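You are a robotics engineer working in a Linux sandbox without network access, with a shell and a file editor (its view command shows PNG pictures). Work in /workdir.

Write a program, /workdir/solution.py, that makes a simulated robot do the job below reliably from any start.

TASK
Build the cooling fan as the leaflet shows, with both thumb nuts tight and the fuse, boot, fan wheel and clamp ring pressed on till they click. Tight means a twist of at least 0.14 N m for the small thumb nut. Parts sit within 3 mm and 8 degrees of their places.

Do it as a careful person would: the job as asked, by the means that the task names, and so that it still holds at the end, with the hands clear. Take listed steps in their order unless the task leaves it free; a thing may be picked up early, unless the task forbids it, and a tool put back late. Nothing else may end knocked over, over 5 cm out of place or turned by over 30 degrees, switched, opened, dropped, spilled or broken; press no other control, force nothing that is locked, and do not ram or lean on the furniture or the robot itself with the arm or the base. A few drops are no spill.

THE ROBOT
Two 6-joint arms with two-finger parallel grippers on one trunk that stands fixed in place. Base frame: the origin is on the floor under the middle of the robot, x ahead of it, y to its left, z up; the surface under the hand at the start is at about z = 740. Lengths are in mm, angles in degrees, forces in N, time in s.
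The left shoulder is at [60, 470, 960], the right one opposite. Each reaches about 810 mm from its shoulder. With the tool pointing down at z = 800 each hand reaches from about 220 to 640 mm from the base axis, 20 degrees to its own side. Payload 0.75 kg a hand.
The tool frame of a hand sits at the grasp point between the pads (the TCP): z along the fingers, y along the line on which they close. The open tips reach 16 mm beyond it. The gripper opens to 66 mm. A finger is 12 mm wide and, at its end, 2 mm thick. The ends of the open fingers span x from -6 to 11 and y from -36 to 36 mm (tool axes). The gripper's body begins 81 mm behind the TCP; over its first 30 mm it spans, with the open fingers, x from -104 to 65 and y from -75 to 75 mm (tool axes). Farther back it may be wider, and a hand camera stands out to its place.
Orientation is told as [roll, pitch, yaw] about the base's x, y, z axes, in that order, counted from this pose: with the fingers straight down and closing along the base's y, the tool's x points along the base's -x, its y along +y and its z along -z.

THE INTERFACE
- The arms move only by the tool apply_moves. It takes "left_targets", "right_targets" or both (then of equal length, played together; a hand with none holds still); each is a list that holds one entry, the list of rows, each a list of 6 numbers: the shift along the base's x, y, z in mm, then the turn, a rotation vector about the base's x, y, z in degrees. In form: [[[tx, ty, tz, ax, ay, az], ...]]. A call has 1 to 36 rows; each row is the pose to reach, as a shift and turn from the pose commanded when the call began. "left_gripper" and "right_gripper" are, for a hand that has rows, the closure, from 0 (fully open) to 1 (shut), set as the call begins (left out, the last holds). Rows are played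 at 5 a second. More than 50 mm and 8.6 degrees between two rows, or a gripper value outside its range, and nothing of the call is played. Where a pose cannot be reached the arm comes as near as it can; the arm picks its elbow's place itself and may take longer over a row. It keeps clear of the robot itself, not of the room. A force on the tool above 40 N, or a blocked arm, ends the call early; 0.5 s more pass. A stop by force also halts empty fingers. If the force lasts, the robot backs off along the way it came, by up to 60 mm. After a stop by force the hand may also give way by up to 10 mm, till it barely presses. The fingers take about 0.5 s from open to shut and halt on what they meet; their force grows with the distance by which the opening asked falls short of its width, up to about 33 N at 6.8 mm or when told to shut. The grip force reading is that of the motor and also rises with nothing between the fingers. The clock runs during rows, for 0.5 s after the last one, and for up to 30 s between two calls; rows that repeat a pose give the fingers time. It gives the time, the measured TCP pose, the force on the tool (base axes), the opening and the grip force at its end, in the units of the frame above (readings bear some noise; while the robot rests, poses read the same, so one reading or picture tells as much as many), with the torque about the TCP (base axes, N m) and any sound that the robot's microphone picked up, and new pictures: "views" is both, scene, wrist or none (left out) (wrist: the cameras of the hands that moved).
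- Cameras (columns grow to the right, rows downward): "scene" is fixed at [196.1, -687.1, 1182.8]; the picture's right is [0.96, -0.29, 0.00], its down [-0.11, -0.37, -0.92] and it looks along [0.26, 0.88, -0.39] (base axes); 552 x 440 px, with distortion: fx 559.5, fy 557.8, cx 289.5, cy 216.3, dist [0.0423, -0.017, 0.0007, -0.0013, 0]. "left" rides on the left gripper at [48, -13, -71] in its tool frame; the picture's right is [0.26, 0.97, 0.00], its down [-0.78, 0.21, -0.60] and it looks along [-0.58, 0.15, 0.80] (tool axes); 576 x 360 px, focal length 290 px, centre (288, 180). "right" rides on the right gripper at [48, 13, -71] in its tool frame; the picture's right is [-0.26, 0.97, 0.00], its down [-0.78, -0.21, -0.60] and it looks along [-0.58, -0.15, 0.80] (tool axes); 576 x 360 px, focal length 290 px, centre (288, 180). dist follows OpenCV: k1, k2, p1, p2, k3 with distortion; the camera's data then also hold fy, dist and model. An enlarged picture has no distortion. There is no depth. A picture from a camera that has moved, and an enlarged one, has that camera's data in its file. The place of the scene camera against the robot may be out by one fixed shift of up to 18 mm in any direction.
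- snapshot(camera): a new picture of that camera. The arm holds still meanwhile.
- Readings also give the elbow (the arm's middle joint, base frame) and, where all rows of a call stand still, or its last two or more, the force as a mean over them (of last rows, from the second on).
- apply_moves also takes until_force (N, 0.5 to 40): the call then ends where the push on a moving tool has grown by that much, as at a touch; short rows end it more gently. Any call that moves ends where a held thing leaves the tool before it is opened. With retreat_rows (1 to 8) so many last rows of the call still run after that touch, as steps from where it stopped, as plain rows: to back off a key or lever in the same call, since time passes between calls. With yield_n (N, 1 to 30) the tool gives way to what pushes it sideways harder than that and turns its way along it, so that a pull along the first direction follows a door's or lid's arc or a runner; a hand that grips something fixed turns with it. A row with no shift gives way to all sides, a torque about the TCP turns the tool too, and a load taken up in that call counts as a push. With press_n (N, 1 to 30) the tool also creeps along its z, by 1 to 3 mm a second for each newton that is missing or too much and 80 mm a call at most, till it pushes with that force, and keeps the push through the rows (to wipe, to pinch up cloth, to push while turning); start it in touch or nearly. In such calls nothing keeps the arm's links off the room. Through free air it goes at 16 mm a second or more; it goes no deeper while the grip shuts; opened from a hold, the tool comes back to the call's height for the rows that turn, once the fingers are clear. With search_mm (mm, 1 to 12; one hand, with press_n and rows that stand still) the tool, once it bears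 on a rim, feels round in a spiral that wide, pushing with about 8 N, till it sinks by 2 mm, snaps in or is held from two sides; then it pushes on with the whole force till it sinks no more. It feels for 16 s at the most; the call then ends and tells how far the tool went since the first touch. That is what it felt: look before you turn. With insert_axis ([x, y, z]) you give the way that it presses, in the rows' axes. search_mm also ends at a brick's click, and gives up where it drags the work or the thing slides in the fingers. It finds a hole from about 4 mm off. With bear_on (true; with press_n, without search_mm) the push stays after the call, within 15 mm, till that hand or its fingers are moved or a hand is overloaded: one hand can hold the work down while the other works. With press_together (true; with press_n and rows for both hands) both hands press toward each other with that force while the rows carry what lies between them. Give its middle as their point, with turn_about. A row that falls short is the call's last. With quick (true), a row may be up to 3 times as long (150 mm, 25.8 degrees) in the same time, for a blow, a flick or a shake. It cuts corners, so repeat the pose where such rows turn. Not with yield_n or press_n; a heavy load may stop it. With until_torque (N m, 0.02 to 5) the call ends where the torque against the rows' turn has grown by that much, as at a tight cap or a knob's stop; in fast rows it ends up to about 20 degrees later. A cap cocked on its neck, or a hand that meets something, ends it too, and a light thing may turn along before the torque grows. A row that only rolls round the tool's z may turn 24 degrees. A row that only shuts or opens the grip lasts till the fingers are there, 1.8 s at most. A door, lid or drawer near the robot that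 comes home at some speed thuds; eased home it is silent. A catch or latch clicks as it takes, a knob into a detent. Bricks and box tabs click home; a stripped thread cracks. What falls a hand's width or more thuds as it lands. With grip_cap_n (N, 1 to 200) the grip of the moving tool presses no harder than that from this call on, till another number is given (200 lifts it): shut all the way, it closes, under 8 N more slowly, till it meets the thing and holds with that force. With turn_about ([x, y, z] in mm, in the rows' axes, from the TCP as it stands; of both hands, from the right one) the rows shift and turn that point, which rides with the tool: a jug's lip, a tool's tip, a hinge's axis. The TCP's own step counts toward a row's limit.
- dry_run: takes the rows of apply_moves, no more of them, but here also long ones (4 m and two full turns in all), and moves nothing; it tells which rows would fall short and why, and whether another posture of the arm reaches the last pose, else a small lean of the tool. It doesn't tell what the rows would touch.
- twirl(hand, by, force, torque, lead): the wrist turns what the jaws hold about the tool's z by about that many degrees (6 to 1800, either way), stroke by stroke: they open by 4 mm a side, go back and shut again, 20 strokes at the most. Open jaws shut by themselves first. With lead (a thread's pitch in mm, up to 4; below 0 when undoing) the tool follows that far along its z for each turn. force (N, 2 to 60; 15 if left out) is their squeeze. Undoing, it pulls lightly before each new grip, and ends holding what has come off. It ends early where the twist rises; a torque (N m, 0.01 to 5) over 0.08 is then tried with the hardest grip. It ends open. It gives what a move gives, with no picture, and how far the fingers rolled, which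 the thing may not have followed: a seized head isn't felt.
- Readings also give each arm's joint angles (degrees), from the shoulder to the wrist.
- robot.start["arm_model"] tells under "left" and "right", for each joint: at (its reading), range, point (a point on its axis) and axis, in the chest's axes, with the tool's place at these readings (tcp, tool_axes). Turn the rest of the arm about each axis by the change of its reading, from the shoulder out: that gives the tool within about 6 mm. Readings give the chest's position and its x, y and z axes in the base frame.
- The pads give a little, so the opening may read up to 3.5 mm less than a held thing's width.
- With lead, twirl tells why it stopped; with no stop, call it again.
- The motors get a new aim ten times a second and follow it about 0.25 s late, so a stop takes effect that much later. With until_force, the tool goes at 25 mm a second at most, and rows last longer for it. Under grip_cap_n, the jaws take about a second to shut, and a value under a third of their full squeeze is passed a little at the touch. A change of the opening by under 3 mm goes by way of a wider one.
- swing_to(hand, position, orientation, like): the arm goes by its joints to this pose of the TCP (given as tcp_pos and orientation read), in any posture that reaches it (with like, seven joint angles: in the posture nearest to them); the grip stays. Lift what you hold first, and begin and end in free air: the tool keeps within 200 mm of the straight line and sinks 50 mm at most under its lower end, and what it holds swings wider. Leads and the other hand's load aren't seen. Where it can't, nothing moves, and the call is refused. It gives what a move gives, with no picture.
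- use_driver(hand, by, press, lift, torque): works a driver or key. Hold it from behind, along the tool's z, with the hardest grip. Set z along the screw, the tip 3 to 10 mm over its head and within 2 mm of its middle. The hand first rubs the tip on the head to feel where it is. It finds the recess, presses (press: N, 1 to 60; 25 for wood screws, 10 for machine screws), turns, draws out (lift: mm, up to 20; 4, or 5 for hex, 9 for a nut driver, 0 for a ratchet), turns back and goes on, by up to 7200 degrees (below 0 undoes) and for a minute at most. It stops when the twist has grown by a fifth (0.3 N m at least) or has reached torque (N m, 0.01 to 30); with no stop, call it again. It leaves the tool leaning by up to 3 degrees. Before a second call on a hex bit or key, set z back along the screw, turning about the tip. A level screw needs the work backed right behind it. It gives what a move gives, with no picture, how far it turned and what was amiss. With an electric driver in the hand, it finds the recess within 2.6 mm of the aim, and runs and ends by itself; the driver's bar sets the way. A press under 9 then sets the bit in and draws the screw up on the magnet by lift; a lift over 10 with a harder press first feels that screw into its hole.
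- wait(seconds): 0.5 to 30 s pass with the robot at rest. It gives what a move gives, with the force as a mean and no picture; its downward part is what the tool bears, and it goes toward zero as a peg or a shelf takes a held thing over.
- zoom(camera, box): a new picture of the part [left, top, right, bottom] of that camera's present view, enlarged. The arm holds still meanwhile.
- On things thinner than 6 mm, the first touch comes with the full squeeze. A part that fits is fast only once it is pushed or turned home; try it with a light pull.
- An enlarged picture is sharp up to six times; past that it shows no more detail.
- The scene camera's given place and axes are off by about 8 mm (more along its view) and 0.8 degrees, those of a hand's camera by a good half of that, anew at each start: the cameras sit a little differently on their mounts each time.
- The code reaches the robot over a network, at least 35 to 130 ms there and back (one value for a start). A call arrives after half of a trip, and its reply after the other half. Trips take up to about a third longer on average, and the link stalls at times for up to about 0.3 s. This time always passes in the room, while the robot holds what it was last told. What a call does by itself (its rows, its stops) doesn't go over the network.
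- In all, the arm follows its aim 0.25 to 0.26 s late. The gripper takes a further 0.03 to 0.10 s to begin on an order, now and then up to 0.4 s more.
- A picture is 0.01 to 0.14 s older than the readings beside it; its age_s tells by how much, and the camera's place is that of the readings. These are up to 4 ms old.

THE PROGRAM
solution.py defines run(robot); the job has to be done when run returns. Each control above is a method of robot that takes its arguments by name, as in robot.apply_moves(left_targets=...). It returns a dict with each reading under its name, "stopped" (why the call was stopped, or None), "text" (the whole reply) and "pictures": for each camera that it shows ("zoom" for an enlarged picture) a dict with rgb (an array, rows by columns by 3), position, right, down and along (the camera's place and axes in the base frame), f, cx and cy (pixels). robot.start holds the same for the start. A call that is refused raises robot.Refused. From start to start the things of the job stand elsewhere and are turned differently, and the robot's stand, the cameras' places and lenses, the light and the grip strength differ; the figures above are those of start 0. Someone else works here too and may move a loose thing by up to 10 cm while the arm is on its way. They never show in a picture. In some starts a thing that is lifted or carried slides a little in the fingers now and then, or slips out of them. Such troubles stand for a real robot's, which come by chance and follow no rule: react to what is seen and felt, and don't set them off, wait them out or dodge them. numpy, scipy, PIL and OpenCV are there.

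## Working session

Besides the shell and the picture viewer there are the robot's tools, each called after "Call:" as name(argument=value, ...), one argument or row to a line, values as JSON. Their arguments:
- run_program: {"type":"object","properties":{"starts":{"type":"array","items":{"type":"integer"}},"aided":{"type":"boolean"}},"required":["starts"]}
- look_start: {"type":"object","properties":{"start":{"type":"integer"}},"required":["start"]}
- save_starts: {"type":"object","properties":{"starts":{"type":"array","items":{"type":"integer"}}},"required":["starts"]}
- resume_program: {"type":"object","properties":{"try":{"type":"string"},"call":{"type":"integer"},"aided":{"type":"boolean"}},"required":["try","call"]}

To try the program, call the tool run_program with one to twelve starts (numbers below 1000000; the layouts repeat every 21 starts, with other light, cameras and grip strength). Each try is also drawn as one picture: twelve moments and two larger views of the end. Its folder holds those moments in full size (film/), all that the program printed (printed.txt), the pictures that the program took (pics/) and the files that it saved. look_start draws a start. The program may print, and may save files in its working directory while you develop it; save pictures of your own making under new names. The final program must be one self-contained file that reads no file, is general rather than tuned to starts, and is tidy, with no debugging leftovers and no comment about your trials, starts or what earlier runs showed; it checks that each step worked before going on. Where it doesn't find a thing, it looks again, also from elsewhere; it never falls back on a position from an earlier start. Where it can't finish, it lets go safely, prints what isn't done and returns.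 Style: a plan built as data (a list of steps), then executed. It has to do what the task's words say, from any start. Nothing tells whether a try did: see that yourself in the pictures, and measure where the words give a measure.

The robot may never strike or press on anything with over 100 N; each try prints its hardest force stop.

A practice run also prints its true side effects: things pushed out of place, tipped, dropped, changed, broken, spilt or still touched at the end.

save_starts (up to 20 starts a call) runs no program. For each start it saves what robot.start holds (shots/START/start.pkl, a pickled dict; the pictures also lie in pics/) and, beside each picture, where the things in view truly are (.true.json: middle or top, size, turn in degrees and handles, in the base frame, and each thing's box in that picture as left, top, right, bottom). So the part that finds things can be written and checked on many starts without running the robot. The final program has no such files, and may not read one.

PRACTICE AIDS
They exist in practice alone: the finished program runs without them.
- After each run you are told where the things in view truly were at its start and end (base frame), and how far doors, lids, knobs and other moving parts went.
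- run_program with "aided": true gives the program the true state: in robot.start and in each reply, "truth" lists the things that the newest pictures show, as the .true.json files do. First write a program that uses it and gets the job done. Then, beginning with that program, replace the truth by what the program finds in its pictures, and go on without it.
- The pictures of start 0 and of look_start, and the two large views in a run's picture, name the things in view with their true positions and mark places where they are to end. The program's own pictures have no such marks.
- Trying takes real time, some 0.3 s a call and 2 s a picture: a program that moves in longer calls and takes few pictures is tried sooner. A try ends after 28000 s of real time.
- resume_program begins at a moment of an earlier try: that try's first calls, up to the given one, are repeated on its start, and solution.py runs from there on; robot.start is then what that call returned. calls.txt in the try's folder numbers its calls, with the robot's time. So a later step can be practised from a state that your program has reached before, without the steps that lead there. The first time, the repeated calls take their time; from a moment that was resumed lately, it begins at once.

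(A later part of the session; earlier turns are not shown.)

View /tmp/a.png

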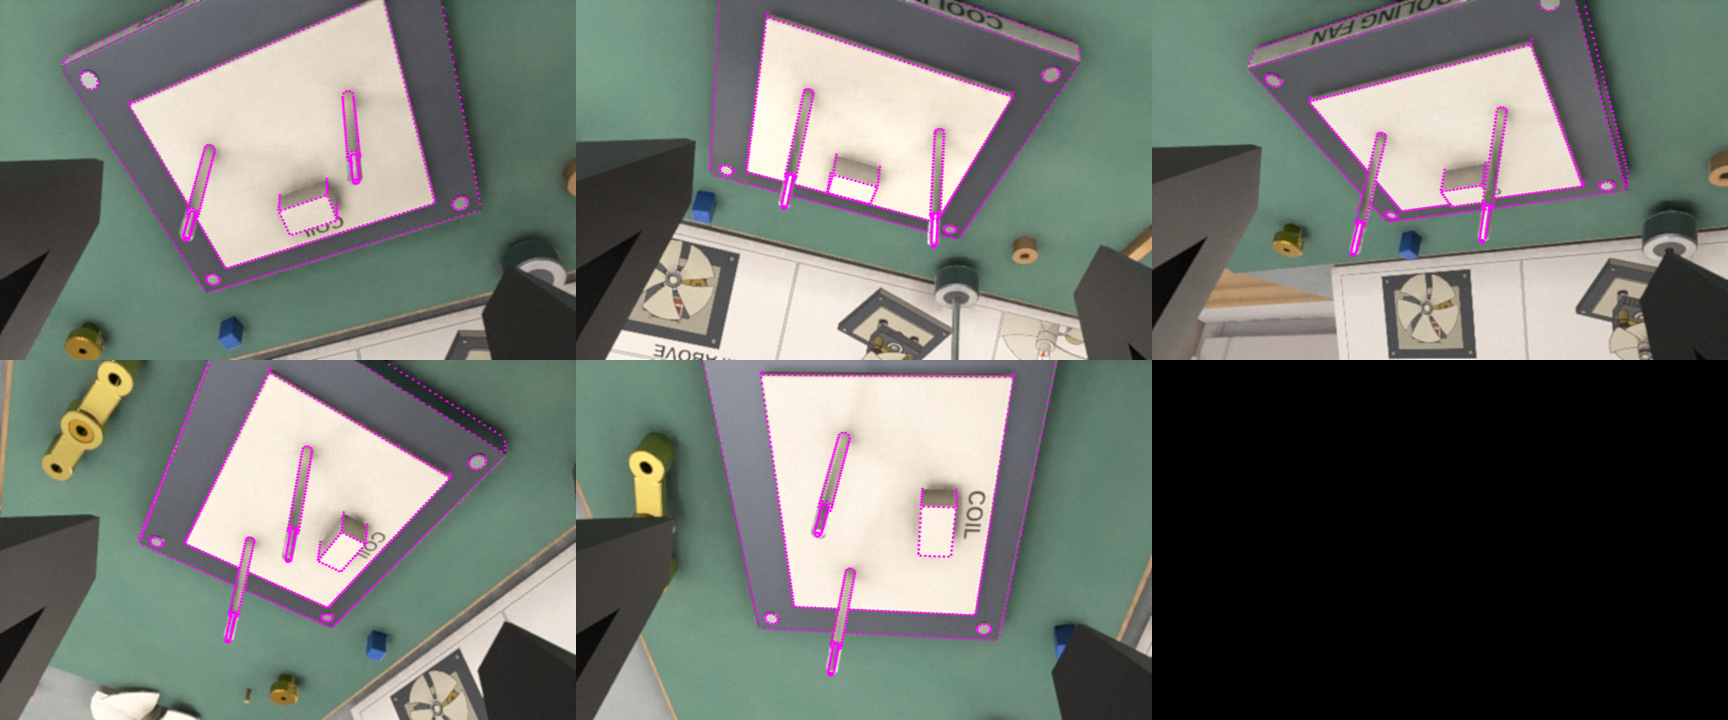

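```bash
cd /workdir && ls && ls src dev && wc -l src/* dev/*
```

```text
dev
mont.py
pics
runs
shots
show_true.py
solution.py
src
start0
dev:
base.py
geo1.py
kin.py
lib.py
views.py

src:
10_geom.py
20_shape.py
40_vision.py
   90 src/10_geom.py
  154 src/20_shape.py
  205 src/40_vision.py
   38 dev/base.py
   26 dev/geo1.py
   30 dev/kin.py
   50 dev/lib.py
   13 dev/views.py
  606 total
```

```bash
cd /workdir && cat src/10_geom.py src/20_shape.py src/40_vision.py
```

```text
import itertools
from dataclasses import dataclass, field, replace

import cv2
import numpy as np
from scipy.spatial import ConvexHull
from scipy.spatial.transform import Rotation

# ---------------------------------------------------------------------------
# Poses: 4 x 4 matrices, in mm and degrees
# ---------------------------------------------------------------------------

UP = np.array([0.0, 0.0, 1.0])


def unit(v):
    v = np.asarray(v, float)
    return v / (np.linalg.norm(v, axis=-1, keepdims=True) + 1e-12)


def norm(v):
    return float(np.linalg.norm(v))


def wrap(angle, period=360.0):
    return (angle + period / 2) % period - period / 2


def heading(v):
    return float(np.degrees(np.arctan2(v[1], v[0])))


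def angle_between(a, b):
    return float(np.degrees(np.arccos(np.clip(unit(a) @ unit(b), -1, 1))))


def shift(x, y=None, z=None):
    pose = np.eye(4)
    pose[:3, 3] = x if y is None else (x, y, z)
    return pose


def turn(x, y=None, z=None):
    """The pose that turns by a rotation vector."""
    pose = np.eye(4)
    pose[:3, :3] = cv2.Rodrigues(np.radians(np.array(x if y is None else (x, y, z), float)))[0]
    return pose


def rotvec(pose):
    return Rotation.from_matrix(pose[:3, :3]).as_rotvec(degrees=True)


def inv(pose):
    out = np.eye(4)
    out[:3, :3] = pose[:3, :3].T
    out[:3, 3] = -pose[:3, 3] @ pose[:3, :3]
    return out


def apply(pose, points):
    return np.asarray(points, float) @ pose[:3, :3].T + pose[:3, 3]


def placed(pose, position):
    out = pose.copy()
    out[:3, 3] = position
    return out


def nudged(pose, step):
    """The pose shifted by step[:3] and turned about its own origin by step[3:]."""
    return placed(turn(step[3:]) @ pose, pose[:3, 3] + step[:3])


def difference(goal, pose):
    """The step that nudges pose into goal."""
    return np.r_[goal[:3, 3] - pose[:3, 3], rotvec(goal @ inv(pose))]


def swing(a, b):
    """The smallest turn that takes direction a to direction b."""
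    axis = np.cross(a, b)
    return turn(unit(axis if norm(axis) > 1e-9 else np.cross(a, [0.6, 0.8, 0.0])) * angle_between(a, b))


def tilt_of(pose):
    return angle_between(pose[:3, 2], UP)


# ---------------------------------------------------------------------------
# Solid models, built from upright tubes and convex blocks
# ---------------------------------------------------------------------------

@dataclass
class Piece:
    """An edge row is: point, tangent, the two face normals, rounding, length."""
    edges: np.ndarray
    skin: np.ndarray = field(default_factory=lambda: np.zeros((0, 6)))
    colour: str = ""
    tube: tuple = None
    planes: np.ndarray = None
    slack: float = 0.15


def edge_rows(points, tangents, first, second, rounding, length):
    rows = np.zeros((len(points), 14))
    rows[:, :3], rows[:, 3:6], rows[:, 6:9], rows[:, 9:12] = points, tangents, first, second
    rows[:, 12], rows[:, 13] = rounding, length
    return rows


def spread(a, b, step):
    """Evenly spaced points between a and b, and their spacing."""
    a, b = np.asarray(a, float), np.asarray(b, float)
    count = max(1, int(norm(b - a) / step + 0.37))
    return a + np.multiply.outer((np.arange(count) + 0.5) / count, b - a), norm(b - a) / count


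def line(a, b, first=(0, 0, 0), second=(0, 0, 0), rounding=0.0, step=1.0):
    """A straight edge; without face normals it shows from every side."""
    points, length = spread(a, b, step)
    tangent = unit(np.subtract(b, a))
    if np.cross(first, second) @ tangent < 0:
        tangent = -tangent
    return edge_rows(points, tangent, first, second, rounding, length)


def spokes(radius, step):
    count = max(10, int(2 * np.pi * radius / step))
    angles = np.arange(count) * 2 * np.pi / count
    return np.c_[np.cos(angles), np.sin(angles), np.zeros(count)]


def circle(at, radius, z, first, second, rounding, step):
    """A round edge; the face normals are given as (outward, upward)."""
    out = spokes(radius + rounding, step)
    first, second = (unit(out * n[0] + UP * n[1]) for n in (first, second))
    return edge_rows(out * radius + (*at, z), unit(np.cross(first, second)), first, second,
                     rounding, 2 * np.pi * (radius + rounding) / len(out))


def tube(radius, low, high, colour, at=(0, 0), bore=0.0, mouth=(0, 0), rounding=(0, 0), step=1.0):
    """An upright cylinder; mouth is the bore's chamfer, at the foot and at the top."""
    ends = (*at, low + rounding[0]), (*at, high - rounding[1])
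    edges = [line(*ends, rounding=radius, step=step), line(*ends[::-1], rounding=radius, step=step)]
    out = spokes(radius, 3 * step)
    skin = [np.c_[out * radius + (*at, z), out] for z in spread(low, high, 3 * step)[0]]
    for z, side, chamfer, corner in zip((low, high), (-1, 1), mouth, rounding):
        edges.append(circle(at, radius - corner, z - side * corner, (1, 0), (0, side), corner, step))
        if bore:
            edges.append(circle(at, bore + chamfer, z, (-0.01, side), (0, side), 0, step))
        for r in spread(bore + chamfer, radius, 3 * step)[0]:
            out = spokes(r, 3 * step)
            skin.append(np.c_[out * r + (*at, z), out * 0 + UP * side])
    return Piece(np.vstack(edges), np.vstack(skin), colour, tube=(*at, radius, bore, low, high),
                 slack=0.15 + 0.3 * max(rounding))


def block(xs, ys, zs, colour, rounding=0.0, step=1.0):
    spans, axes = np.sort(np.array([xs, ys, zs], float)), np.eye(3)
    core = spans + (rounding, -rounding)
    edges, skin, planes = [], [], []
    for i, j, k in ((0, 1, 2), (1, 2, 0), (2, 0, 1)):
        for a, b in itertools.product((0, 1), repeat=2):
            foot = axes[j] * core[j, a] + axes[k] * core[k, b]
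            edges.append(line(foot + axes[i] * core[i, 0], foot + axes[i] * core[i, 1],
                              axes[j] * (2 * a - 1), axes[k] * (2 * b - 1), rounding, step))
        face = np.array([axes[j] * u + axes[k] * v for u in spread(*spans[j], 3 * step)[0]
                         for v in spread(*spans[k], 3 * step)[0]])
        for a in (0, 1):
            normal = axes[i] * (2 * a - 1)
            planes.append([*normal, -spans[i, a] * (2 * a - 1)])
            skin.append(np.c_[face + axes[i] * spans[i, a], face * 0 + normal])
    return Piece(np.vstack(edges), np.vstack(skin), colour, planes=np.array(planes), slack=0.15 + 0.3 * rounding)


def hull(corners):
    """A convex solid that only hides and blocks things."""
    planes = ConvexHull(np.array(corners, float)).equations
    return Piece(np.zeros((0, 14)), planes=planes[np.unique(planes.round(3), axis=0, return_index=True)[1]])


class Shape:
    def __init__(self, *pieces):
        self.pieces = pieces
        self.tubes = np.array([(*p.tube, p.slack) for p in pieces if p.tube]).reshape(-1, 7)
        self.hulls = [p for p in pieces if p.planes is not None]
        self.edges = np.vstack([p.edges for p in pieces])
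        skin = np.vstack([p.skin for p in pieces])
        outside = self.distance(skin[:, :3] + 0.3 * skin[:, 3:]) > 0
        self.skin = skin[outside]
        self.colours = np.concatenate([[p.colour] * len(p.skin) for p in pieces])[outside]
        rims = self.edges[:, :3] + unit(self.edges[:, 6:9] + self.edges[:, 9:12]) * self.edges[:, 12:13]
        self.cloud = np.vstack([self.skin[:, :3], rims[::2]])

    def distance(self, points):
        """Roughly how far points lie outside the solid."""
        best = np.full(points.shape[:-1], 1e3)
        for x, y, radius, bore, low, high, _ in self.tubes:
            r, z = np.hypot(points[..., 0] - x, points[..., 1] - y), points[..., 2]
            wall = np.maximum(r - radius, bore - r) if bore else r - radius
            best = np.minimum(best, np.maximum(wall, np.maximum(low - z, z - high)))
        for piece in self.hulls:
            sides = piece.planes[:, :3] @ points.reshape(-1, 3).T + piece.planes[:, 3:]
            best = np.minimum(best, sides.max(0).reshape(best.shape))
        return best

    def hides(self, points, eye):
        """Which points the solid hides from the eye."""
        rays = eye - points + 1e-7
        hidden = np.zeros(len(points), bool)
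        if len(self.tubes):
            x, y, radius, bore, low, high, slack = self.tubes.T[:, :, None]
            px, py = points[:, 0] - x, points[:, 1] - y
            a, b, c = rays[:, 0] ** 2 + rays[:, 1] ** 2, px * rays[:, 0] + py * rays[:, 1], px * px + py * py
            root = np.sqrt(np.maximum(b * b - a * (c - (radius - slack) ** 2), 0))
            foot, top = (low + slack - points[:, 2]) / rays[:, 2], (high - slack - points[:, 2]) / rays[:, 2]
            enter = np.maximum(np.maximum((-b - root) / a, np.minimum(foot, top)), 0)
            leave = np.minimum(np.minimum((-b + root) / a, np.maximum(foot, top)), 1)
            widest = np.maximum(c + enter * (2 * b + a * enter), c + leave * (2 * b + a * leave))
            hidden |= ((enter < leave) & (widest > bore ** 2)).any(0)
        for piece in self.hulls:
            rate = piece.planes[:, :3] @ rays.T + 1e-9
            cross = -(piece.planes[:, :3] @ points.T + piece.planes[:, 3:] + piece.slack) / rate
            enter = np.where(rate < 0, cross, 0).max(0, initial=0)
            hidden |= enter < np.where(rate > 0, cross, 1).min(0, initial=1)
        return hidden

    def outline(self, eye, stride=1):
        """The edges as seen from the eye: points, tangents, lengths, which are contours, which show."""
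        edges = self.edges[::stride]
        view = unit(eye - edges[:, :3])
        tangents, first, second = edges[:, 3:6], edges[:, 6:9], edges[:, 9:12]
        front = ((first * view).sum(1) > 0) | ~first.any(1)
        back = (second * view).sum(1) > 0
        contour = front != back
        sideways = unit(np.cross(tangents, view)) * np.where(front, 1, -1)[:, None]
        points = edges[:, :3] + np.where(contour[:, None], sideways, unit(first + second)) * edges[:, 12:13]
        shows = front | back
        shows[shows] = ~self.hides(points[shows], eye)
        return points, tangents, edges[:, 13] * stride, contour, shows


# ---------------------------------------------------------------------------
# Fitting the models to the edges in pictures
# ---------------------------------------------------------------------------

TONE = (100 * np.log(np.arange(256) + 45.0)).astype(np.float32)


class Picture:
    """A picture, with the pose of its camera and the solids that may hide things in it."""

    def __init__(self, raw, camera, screens=()):
        self.rgb = np.ascontiguousarray(raw["rgb"], np.uint8)
        self.focal = float(raw["f"])
        self.centre = np.array([raw["cx"], raw["cy"]], float) - 0.5
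        self.size = np.array(self.rgb.shape[1::-1])
        self.camera = camera
        self.screens = list(screens)
        self.tone = cv2.GaussianBlur(TONE[self.rgb], (0, 0), 0.8)
        self.fields = {}

    @property
    def eye(self):
        return self.camera[:3, 3]

    def project(self, points):
        local = apply(inv(self.camera), points)
        return local[..., :2] / np.maximum(local[..., 2:], 1e-3) * self.focal + self.centre

    def scale(self, point):
        """Pixels per mm at a point."""
        return self.focal / max((point - self.eye) @ self.camera[:3, 2], 20.0)

    def rays(self, pixels):
        flat = (np.asarray(pixels, float) - self.centre) / self.focal
        return flat @ self.camera[:3, :2].T + self.camera[:3, 2]

    def on_level(self, pixels, z):
        rays = self.rays(pixels)
        return self.eye + rays * (z - self.eye[2]) / np.minimum(rays[..., 2:], -1e-3)

    def holds(self, pixels, margin=3):
        return ((pixels > margin) & (pixels < self.size - 1 - margin)).all(-1)

    def shows(self, points, screens=()):
        """Which points are in the picture and behind no screen."""
        shows = self.holds(self.project(points))
        for shape, pose in [*self.screens, *screens]:
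            back = inv(pose)
            shows[shows] = ~shape.hides(apply(back, points[shows]), apply(back, self.eye))
        return shows

    def colours(self, points):
        pixels = np.clip(self.project(points).round().astype(int), 0, self.size - 1)
        return self.rgb[pixels[:, 1], pixels[:, 0]].astype(float)

    def edge_field(self, shrink):
        """Edge strength times the doubled and fourfold edge direction, in a shrunk copy."""
        if shrink not in self.fields:
            small = cv2.resize(self.tone, None, fx=1 / shrink, fy=1 / shrink, interpolation=cv2.INTER_AREA)
            small = small - 0.7 * cv2.GaussianBlur(small, (0, 0), 2.5)
            gx, gy = (cv2.Scharr(small, cv2.CV_32F, *order) / 32 for order in ((1, 0), (0, 1)))
            cos, sin = (gx * gx - gy * gy).sum(2), (2 * gx * gy).sum(2)
            power = np.hypot(cos, sin) + 1e-6
            strength = power / (power + max(1.5, 8 * np.percentile(power[::3, ::3], 40)))
            cos, sin = cos / power, sin / power
            layers = np.dstack([cos, sin, 0.6 * (cos * cos - sin * sin), 1.2 * cos * sin]) * strength[..., None]
            self.fields[shrink] = cv2.GaussianBlur(layers.astype(np.float32), (0, 0), 0.9)
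        return self.fields[shrink]


@dataclass
class Trace:
    """The visible edge points of a model in one picture."""
    index: np.ndarray
    points: np.ndarray
    pixels: np.ndarray
    normals: np.ndarray
    spans: np.ndarray
    contour: np.ndarray
    share: float


def trace(shape, pose, picture, screens=(), stride=1, screened=True):
    points, tangents, lengths, contour, shows = shape.outline(apply(inv(pose), picture.eye), stride)
    whole = max(lengths[shows].sum(), 1e-6)
    if screened:
        shows[shows] = picture.shows(apply(pose, points[shows]), screens)
    points, steps = points[shows], tangents[shows] * lengths[shows, None]
    pixels = picture.project(apply(pose, points))
    along = (picture.project(apply(pose, points + 0.1 * steps)) - pixels) * 10
    return Trace(np.flatnonzero(shows), points, pixels, unit(along[:, ::-1] * (1, -1)),
                 np.linalg.norm(along, axis=1), contour[shows], lengths[shows].sum() / whole)


def edges_near(picture, drawn, reach, keep=4):
    """For each traced point, the offsets and strengths of the clearest edges along its normal."""
    offsets = np.arange(-reach - 2, reach + 3, dtype=np.float32)
    along = drawn.normals[:, ::-1] * (1, -1) * np.clip(drawn.spans, 2, 12)[:, None]
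    grid = (drawn.pixels[None, :, None] + drawn.normals[None, :, None] * offsets[:, None]
            + along[None, :, None] * np.linspace(-0.4, 0.4, 5)[:, None, None, None]).astype(np.float32)
    strips = cv2.remap(picture.tone, grid.reshape(-1, len(offsets), 2), None, cv2.INTER_LINEAR,
                       borderMode=cv2.BORDER_REPLICATE).reshape(5, -1, len(offsets), 3)
    profile = strips.mean(0)
    slope = np.linalg.norm(profile[:, 2:] - profile[:, :-2], axis=2) / 2
    skew = np.linalg.norm(strips[4] - strips[0], axis=2)[:, 2:-2] / (0.8 * np.linalg.norm(along, axis=1)[:, None] + 1e-6)
    before, peak, after = slope[:, :-2], slope[:, 1:-1], slope[:, 2:]
    floor = max(1.6, 3.0 * np.percentile(slope, 25)) if reach > 5 else 2.0
    strength = np.where((peak >= before) & (peak > after), peak ** 2 / (peak ** 2 + floor ** 2 + 3 * skew ** 2), 0)
    strength *= (peak / (peak.max(1, keepdims=True) + 1e-6)) ** 0.3
    where = offsets[2:-2] + np.clip(0.5 * (after - before) / np.maximum(2 * peak - before - after, 1e-6), -1, 1)
    best = np.argsort(-strength, axis=1)[:, :keep]
    return np.take_along_axis(where, best, 1), np.take_along_axis(strength, best, 1)


def pixel_rates(picture, pose, drawn):
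    """How far each traced point has moved along its normal, and its rate for a nudge of the pose."""
    points = apply(pose, drawn.points)
    local = apply(inv(picture.camera), points)
    flat = local[:, :2] / local[:, 2:]
    pull = np.c_[drawn.normals, -(drawn.normals * flat).sum(1)] * picture.focal / local[:, 2:] @ picture.camera[:3, :3].T
    moved = ((flat * picture.focal + picture.centre - drawn.pixels) * drawn.normals).sum(1)
    return moved, np.c_[pull, np.radians(np.cross(points - pose[:3, 3], pull))]


def sureness(mm, degrees, axes=None):
    """The information matrix of a pose that is known to within so many mm and degrees."""
    information = np.diag(1 / np.r_[np.ones(3) * mm, np.ones(3) * degrees] ** 2)
    if axes is None:
        return information
    both = np.kron(np.eye(2), axes[:3, :3])
    return both @ information @ both.T


@dataclass
class Fit:
    """A fitted pose: score is the share of the visible edges that were found, share that of the edges in view."""
    pose: np.ndarray
    score: float = 0.0
    share: float = 0.0
    information: np.ndarray = None


def refine(shape, pose, pictures, prior, slop=2.0, screens=(), anchor=None, stride=1):
    """Pull the model onto the edges within about slop mm; prior tells how well anchor is known."""
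    anchor = pose if anchor is None else anchor
    fit = Fit(pose, information=prior)
    for blur in (slop, max(slop / 3, 0.25), 0.12):
        views = []
        for picture in pictures:
            drawn = trace(shape, pose, picture, screens, stride)
            if len(drawn.points) >= 6:
                scale = picture.scale(apply(pose, drawn.points.mean(0)))
                reach = int(np.clip(2 * blur * scale, 4, 48))
                views.append((picture, drawn, scale, *edges_near(picture, drawn, reach)))
        if not views:
            return Fit(pose, information=prior)
        for ease in (0.8, 0.6, 0.45, 0.33, 0.25):
            information, pull = prior.copy(), prior @ difference(anchor, pose)
            found = total = 1e-9
            for picture, drawn, scale, where, strength in views:
                moved, rates = pixel_rates(picture, pose, drawn)
                noise = np.hypot(0.6, 0.1 * scale)
                misses = where - moved[:, None]
                odds = strength ** 2 * np.exp(-0.5 * misses ** 2 / (noise ** 2 + (blur * ease * scale) ** 2))
                worth = np.minimum(drawn.spans / 6, 1) * np.where(drawn.contour, 1, 0.5)
                weights = worth * odds.sum(1) / (odds.sum(1) + 0.15) / noise ** 2
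                information += (rates.T * weights) @ rates
                pull += (rates.T * weights) @ ((odds * misses).sum(1) / (odds.sum(1) + 1e-9))
                found += worth @ (strength * np.exp(-0.5 * (misses / np.hypot(1.0, 0.25 * scale)) ** 2)).max(1)
                total += worth.sum()
            pose = nudged(pose, np.linalg.solve(information, pull))
        fit = Fit(pose, found / max(total, 2.0), max(view[1].share for view in views), information)
    return fit


def slide(shape, poses, picture, reach, grain, screens=(), stride=1, screened=True):
    """Slide each pose across the picture by up to reach mm to where its edges match best.

    The match is made at about grain mm a pixel. Gives (match, pose) pairs, the best first.
    """
    results = []
    scale = picture.scale(poses[0][:3, 3])
    shrink = 2 ** (max(0, round(2 * np.log2(scale * grain))) / 2)
    layers = picture.edge_field(shrink)
    margin = int(reach * scale / shrink) + 2
    for pose in poses:
        drawn = trace(shape, pose, picture, screens, stride, screened)
        near = picture.holds(drawn.pixels, -margin * shrink)
        if near.sum() < 6:
            continue
        cells = ((drawn.pixels[near] + 0.5) / shrink).astype(int)
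        low, high = cells.min(0), cells.max(0) + 1
        angle = 2 * np.arctan2(drawn.normals[near, 1], drawn.normals[near, 0])
        worth = (drawn.spans * np.where(drawn.contour, 1, 0.6))[near]
        stamp = np.zeros((*(high - low)[::-1], 4), np.float32)
        np.add.at(stamp, tuple((cells - low).T[::-1]),
                  np.c_[np.cos(angle), np.sin(angle), np.cos(2 * angle), np.sin(2 * angle)] * worth[:, None] / worth.sum())
        window = cv2.warpAffine(layers, np.c_[np.eye(2), margin - low], tuple(map(int, high - low + 2 * margin)),
                                flags=cv2.INTER_NEAREST)
        _, match, _, best = cv2.minMaxLoc(cv2.matchTemplate(window, stamp, cv2.TM_CCORR))
        step = (np.array(best) - margin) * shrink / picture.scale(apply(pose, drawn.points[near].mean(0)))
        results.append((match, shift(picture.camera[:3, :2] @ step) @ pose))
    return sorted(results, key=lambda result: -result[0])
```

```bash
cd /workdir && cat dev/kin.py dev/base.py dev/lib.py dev/views.py dev/geo1.py; sed -n '/^def run/,$p' runs/009_start0/solution.py
```

```text
import numpy as np, pickle, time, os
from scipy.spatial.transform import Rotation as Rot
R0=np.diag([-1.,1,-1])
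def rpy2R(o): return Rot.from_euler('xyz',o,degrees=True).as_matrix()@R0
def Rz(a):
    c,s=np.cos(np.radians(a)),np.sin(np.radians(a)); return np.array([[c,-s,0],[s,c,0],[0,0,1]])
def Ry(a):
    c,s=np.cos(np.radians(a)),np.sin(np.radians(a)); return np.array([[c,0,s],[0,1,0],[-s,0,c]])
SH={'left':np.array([60,470,960.]),'right':np.array([60,-470,960.])}
SG={'left':np.array([-1,1,1,-1,1,-1]),'right':np.ones(6)}
LT=199.65
def fk(h,q):
    q=np.array(q)*SG[h]
    R=Rz(q[0])@Ry(q[1]); p=SH[h]+R@[59.55,0,300]
    R=R@Ry(q[2]); p=p+R@[0,0,300]
    R=R@Rz(q[3])@Ry(q[4])@Rz(q[5]); return p+R@[0,0,LT],R
def ik(h,p,R):
    w=np.array(p)-R[:,2]*LT-SH[h]
    a=np.degrees(np.arctan2(w[1],w[0])); r=np.hypot(w[0],w[1]); d=np.linalg.norm(w)
    L1=np.hypot(59.55,300); off=np.degrees(np.arctan2(59.55,300))
    c=(d*d-L1*L1-9e4)/(2*L1*300)
    if abs(c)>1: return None
    e=np.arccos(c)
    q2=np.degrees(np.arctan2(r,w[2])-np.arctan2(300*np.sin(e),L1+300*np.cos(e)))-off
    q3=np.degrees(e)+off
    M=(Rz(a)@Ry(q2+q3)).T@R
    q5=np.degrees(np.arccos(M[2,2])); q4=np.degrees(np.arctan2(M[1,2],M[0,2])); q6=np.degrees(np.arctan2(M[2,1],-M[2,0]))
    return np.array([a,q2,q3,q4,q5,q6])*SG[h]
def jq(r,h): return np.delete(r[h+'_joint angles'],2)
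def pose(r,h): return np.array(r[h+'_tcp_pos']),rpy2R(r[h+'_orientation'])
def toolR(az,tilt,flip=False):
    R=Rz(az)@Ry(-tilt)@R0
    return R@Rz(180) if flip else R
class Dev:
    def __init__(s,robot):
        s.r=robot; s.last=robot.start; s.log=[]
        s.cmd={h:pose(s.last,h) for h in('left','right')}
    def call(s,name,tag=None,**k):
        t=time.time()
        r=getattr(s.r,name)(**k)
        if 'left_tcp_pos' in r: s.last=r
        x=[x for x in r['text'].split('\n') if not x.startswith(('left_','right_','chest','clock','left joints','right joints')) and 'times; it has' not in x]
        if x: print(len(s.log),x)
        s.log.append(dict(name=name,tag=tag,args=k,reply=r,cmd=dict(s.cmd),last={a:b for a,b in s.last.items() if a!='pictures'},dt=time.time()-t))
        return r
    def path(s,h,poses,**k):
        p0,Ra=s.cmd[h]
        rows=[[float(v) for v in np.r_[p-p0,Rot.from_matrix(R@Ra.T).as_rotvec(degrees=True)]] for p,R in poses]
        s.cmd[h]=poses[-1]
        return s.call('apply_moves',**{h+'_targets':[rows]},**k)
    def goq(s,h,q,hold=0,**k):
        q0=ik(h,*s.cmd[h]); n=1
        while True:
            P=[fk(h,q0+(q-q0)*i/n) for i in range(n+1)]
            if all(np.linalg.norm(a[0]-b[0])<45 and Rot.from_matrix(a[1]@b[1].T).magnitude()<np.radians(8.3) for a,b in zip(P,P[1:])): break
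            n+=1
        P=P[1:]+[P[-1]]*hold
        while len(P)>36: s.path(h,P[:30]); P=P[30:]
        return s.path(h,P,**k)
    def go(s,h,p,R,**k): return s.goq(h,ik(h,p,R),**k)
    def zoomat(s,h,pic,P,z,tag=None):
        d=np.array(P)-pic['position']; q=d@pic['along']
        u=pic['cx']+pic['f']*(d@pic['right'])/q; v=pic['cy']+pic['f']*(d@pic['down'])/q
        H,W=pic['rgb'].shape[:2]
        w,hh=W/2/z,H/2/z
        u=np.clip(u,w,W-w); v=np.clip(v,hh,H-hh)
        return s.call('zoom',tag=tag,camera=h,box=[int(u-w),int(v-hh),int(u-w)+int(2*w),int(v-hh)+int(2*hh)])
    def save(s): pickle.dump(dict(start=s.r.start,log=s.log),open('log.pkl','wb'))
import glob,sys,pickle,time,os
sys.path.insert(0,'/workdir/dev')
import types
_m=types.ModuleType('sol'); sys.modules['sol']=_m
for _f in sorted(glob.glob('/workdir/src/*.py')): exec(compile(open(_f).read(),_f,'exec'),_m.__dict__)
globals().update({k:v for k,v in _m.__dict__.items() if not k.startswith('__')})
from views import grid,zooms
np.set_printoptions(precision=2,suppress=True,linewidth=200)
def rawcam(raw):
    T=np.eye(4); M=np.array([raw['right'],raw['down'],raw['along']]).T
    U,_,V=np.linalg.svd(M); T[:3,:3]=U@V; T[:3,3]=raw['position']; return T
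def draw(pic,items,crop=None,up=1,gamma=1):
    im=(255*(pic.rgb/255.)**gamma).astype(np.uint8)
    if up!=1: im=cv2.resize(im,None,fx=up,fy=up,interpolation=cv2.INTER_CUBIC)
    px=None
    for it in items:
        sh,pose=it[:2]; col=it[2] if len(it)>2 else (255,0,255)
        d=trace(sh,pose,pic,it[3] if len(it)>3 else ())
        P=(d.pixels+.5)*up-.5
        if px is None and len(P): px=P
        for p in P: cv2.circle(im,(int(p[0]*16),int(p[1]*16)),10,col,-1,cv2.LINE_AA,4)
    if crop and px is not None:
        c=((px.min(0)+px.max(0))/2); im=cv2.getRectSubPix(im,crop,(float(int(c[0]))+.5,float(int(c[1]))+.5))
    return im
def fitparams(make,P,free,views,prior,rounds=4,slop=1.0,pri=3.0,verbose=True):
    """views: list of [pose,[pictures]]"""
    P=dict(P)
    for it in range(rounds):
        sl=max(slop*0.55**it,.2)
        S=make(**P); D=[make(**{**P,k:P[k]+1e-5}) for k in free]
        n=len(free); H=np.eye(n)/pri**2; g=np.zeros(n); sc=[]
        for v in views:
            f=refine(S,v[0],v[1],prior,slop=max(sl,.5)); v[0]=f.pose; sc.append(f.score)
            A=np.zeros((6+n,6+n)); A[:6,:6]=prior; b=np.zeros(6+n)
            for pic in v[1]:
                d=trace(S,v[0],pic)
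                if len(d.points)<6: continue
                s=pic.scale(apply(v[0],d.points.mean(0))); wh,st=edges_near(pic,d,int(np.clip(3*sl*s,4,40)))
                _,J=pixel_rates(pic,v[0],d); eye=apply(inv(v[0]),pic.eye)
                K=np.array([((Dk.outline(eye)[0][d.index]-d.points)@v[0][:3,:3].T*J[:,:3]).sum(1)/1e-5 for Dk in D]).T
                J=np.c_[J,K]; noise=np.hypot(.6,.1*s)
                o=st**2*np.exp(-.5*wh**2/(noise**2+(sl*s)**2)); w=np.minimum(d.spans/6,1)*np.where(d.contour,1,.5)*o.sum(1)/(o.sum(1)+.15)/noise**2
                A+=(J.T*w)@J; b+=(J.T*w)@((o*wh).sum(1)/(o.sum(1)+1e-9))
            M=A[6:,:6]@np.linalg.inv(A[:6,:6]); H+=A[6:,6:]-M@A[:6,6:]; g+=b[6:]-M@b[:6]
        dp=np.linalg.solve(H,g)
        for k,x in zip(free,dp): P[k]+=x
    sd=np.sqrt(np.diag(np.linalg.inv(H)))
    if verbose: print('scores',np.array(sc)); print(', '.join('%s=%.2f(%.2f)'%(k,P[k],s) for k,s in zip(free,sd)))
    return P
def runlog(run): return pickle.load(open(f'/workdir/runs/{run}/log.pkl','rb'))
import pickle,numpy as np,cv2
def grid(ims,cols,out,labels=None,scale=1):
    H=max(i.shape[0] for i in ims);W=max(i.shape[1] for i in ims)
    M=np.zeros((H*((len(ims)+cols-1)//cols),W*cols,3),np.uint8)
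    for k,i in enumerate(ims):
        M[H*(k//cols):H*(k//cols)+i.shape[0],W*(k%cols):W*(k%cols)+i.shape[1]]=i if i.ndim==3 else i[...,None]
    if scale!=1: M=cv2.resize(M,None,fx=scale,fy=scale,interpolation=cv2.INTER_AREA if scale<1 else cv2.INTER_CUBIC)
    if labels is not None:
        for k,l in enumerate(labels): cv2.putText(M,str(l),(int(scale*W*(k%cols))+2,int(scale*H*(k//cols))+12),0,0.42,(255,0,255),1,cv2.LINE_AA)
    cv2.imwrite(out,M[...,::-1])
def zooms(run,name):
    L=pickle.load(open(f'/workdir/runs/{run}/log.pkl','rb'))['log']
    return [(i,l['reply']['pictures']['zoom'],list(L[i-1]['reply']['pictures'].items())[0]) for i,l in enumerate(L) if l['name']=='zoom' and l['tag']==name]
from lib import *
def fixture(hb=12,px0=-46,px1=46,py=55,hp=14,sx=-12,sy=32,sr=2.4,zt=70,tr=2.5,top=85,bx0=20,bx1=30,by=12,bz=28,cx=56,cy=66,cr=3.5,ch=13,tc=1.0,r0=.5):
    P=[block((-65,65),(-75,75),(0,hb),'slate',r0,step=3),block((px0,px1),(-py,py),(hb-2,hp),'cream',step=2),block((bx0,bx1),(-by,by),(hp-1,bz),'cream',step=2)]
    for s in(-1,1):
        P+=[tube(sr,hp,zt,'steel',(sx,s*sy),step=2),tube(tr,zt,top,'steel',(sx,s*sy),rounding=(0,tc))]
        for t in(-1,1): P.append(tube(cr,hb-2,ch,'steel',(t*cx,s*cy),step=2))
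    return Shape(*P)
def getviews(run,name,S,posef,reach=25,grain=.7,wide=True):
    T=runlog(run)['start']['truth']; V=[]
    for i,z,(h,w) in zooms(run,name):
        pz=Picture(z,rawcam(z)); pw=Picture(w,rawcam(z))
        ts=[t for t in T if t['name']==name]; t=min(ts,key=lambda t:norm(pz.project(np.array(t['centre']))-[288,180]))
        ps=posef(t); ps=ps if isinstance(ps,list) else [ps]
        r=slide(S,ps,pz,reach,grain)
        fs=[refine(S,p,[pz,pw] if wide else [pz],sureness(8,5),slop=3 if t['size'][0]>50 else 1) for m,p in r[:4]]
        f=max(fs,key=lambda f:f.score)
        V.append([f.pose,[pz,pw] if wide else [pz],ps[0],i])
    return V
if __name__=='__main__':
    import inspect
    P={k:v.default for k,v in inspect.signature(fixture).parameters.items()}
    V=getviews('007_start0','fan bracket',fixture(),lambda t:shift(t['centre'][0],t['centre'][1],752))
    P=fitparams(fixture,P,[k for k in P if k not in('top',)],V,sureness(20,10),rounds=7,slop=3)
    for v in V: print(difference(v[0],v[2]))
    S=fixture(**P)
    grid([draw(v[1][0],[(S,v[0])]) for v in V],3,'/tmp/a.png')
def run(robot):
    np.set_printoptions(precision=1,suppress=True,linewidth=250,sign=' ',floatmode='fixed')
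    D=Dev(robot); t0=time.time()
    for h in SH: D.cmd[h]=(D.cmd[h][0],R0)
    D.go('left',[330,400,980],R0)
    h='right'
    f=open('out.txt','w')
    if robot.start['right_tcp_pos'][1]<-200:
        q=ik(h,[550,-30,900],toolR(40,35))
        D.goq(h,q,tag='arrive',hold=5)
        for name,kw in (('wig',{}),('hold',dict(hold=3)),('yield',dict(yield_n=30))):
            for k in list(range(1,9))+list(range(7,-1,-1)):
                qq=q+np.array([0,0,0,0,.15,0])*k
                if name=='wig': r=D.path(h,[fk(h,qq+[0,0,0,0,0,3]),fk(h,qq)])
                else: r=D.goq(h,qq,**kw)
                print(name,r['clock'],k,jq(r,h)-q,r['right_tcp_pos'],r['right_wrist_force'],file=f)
    else:
        rng=np.random.default_rng(1); F=np.array([.18,.65,.35,.2,.25,.3]); s=np.zeros(6)
        def step(qc):
            nonlocal s
            a=ik(h,*pose(D.last,h)); c=ik(h,*D.cmd[h]); D.goq(h,qc); d=ik(h,*pose(D.last,h))-a
            s=np.clip(s+qc-c-d,-F,F); s=np.where(np.abs(d)>.3,np.sign(d)*F,s)
        for k in range(12):
            p=np.array([550,-30,900.])+rng.normal(size=3)*[15,15,5];R=toolR(40,35)
            qd=ik(h,p,R); step(qd); out=[]
            for i in range(7):
                P,RR=pose(D.last,h); qm=ik(h,P,RR); out.append(Rz(-42)@(p-P))
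                if i==6: break
                e=np.r_[p-P,Rot.from_matrix(R@RR.T).as_rotvec(degrees=True)]; J=jac(h,qm); W=np.array([1,1,.4,.7,.7,.7])
                lam=np.array([3,5,3,.3,.5,.2])*(.3 if i==0 else 1)
                dq=np.linalg.lstsq(np.vstack([J*W[:,None],np.diag(lam)]),np.r_[e*W,np.zeros(6)],rcond=None)[0]
                eff=np.abs(dq)*np.linalg.norm(J*W[:,None],axis=0)
                step(ik(h,*D.cmd[h])+dq+(np.sign(dq)*F-s)*np.clip(eff/.7,0,1)*.85)
            print(*out,file=f)
    D.save()
```

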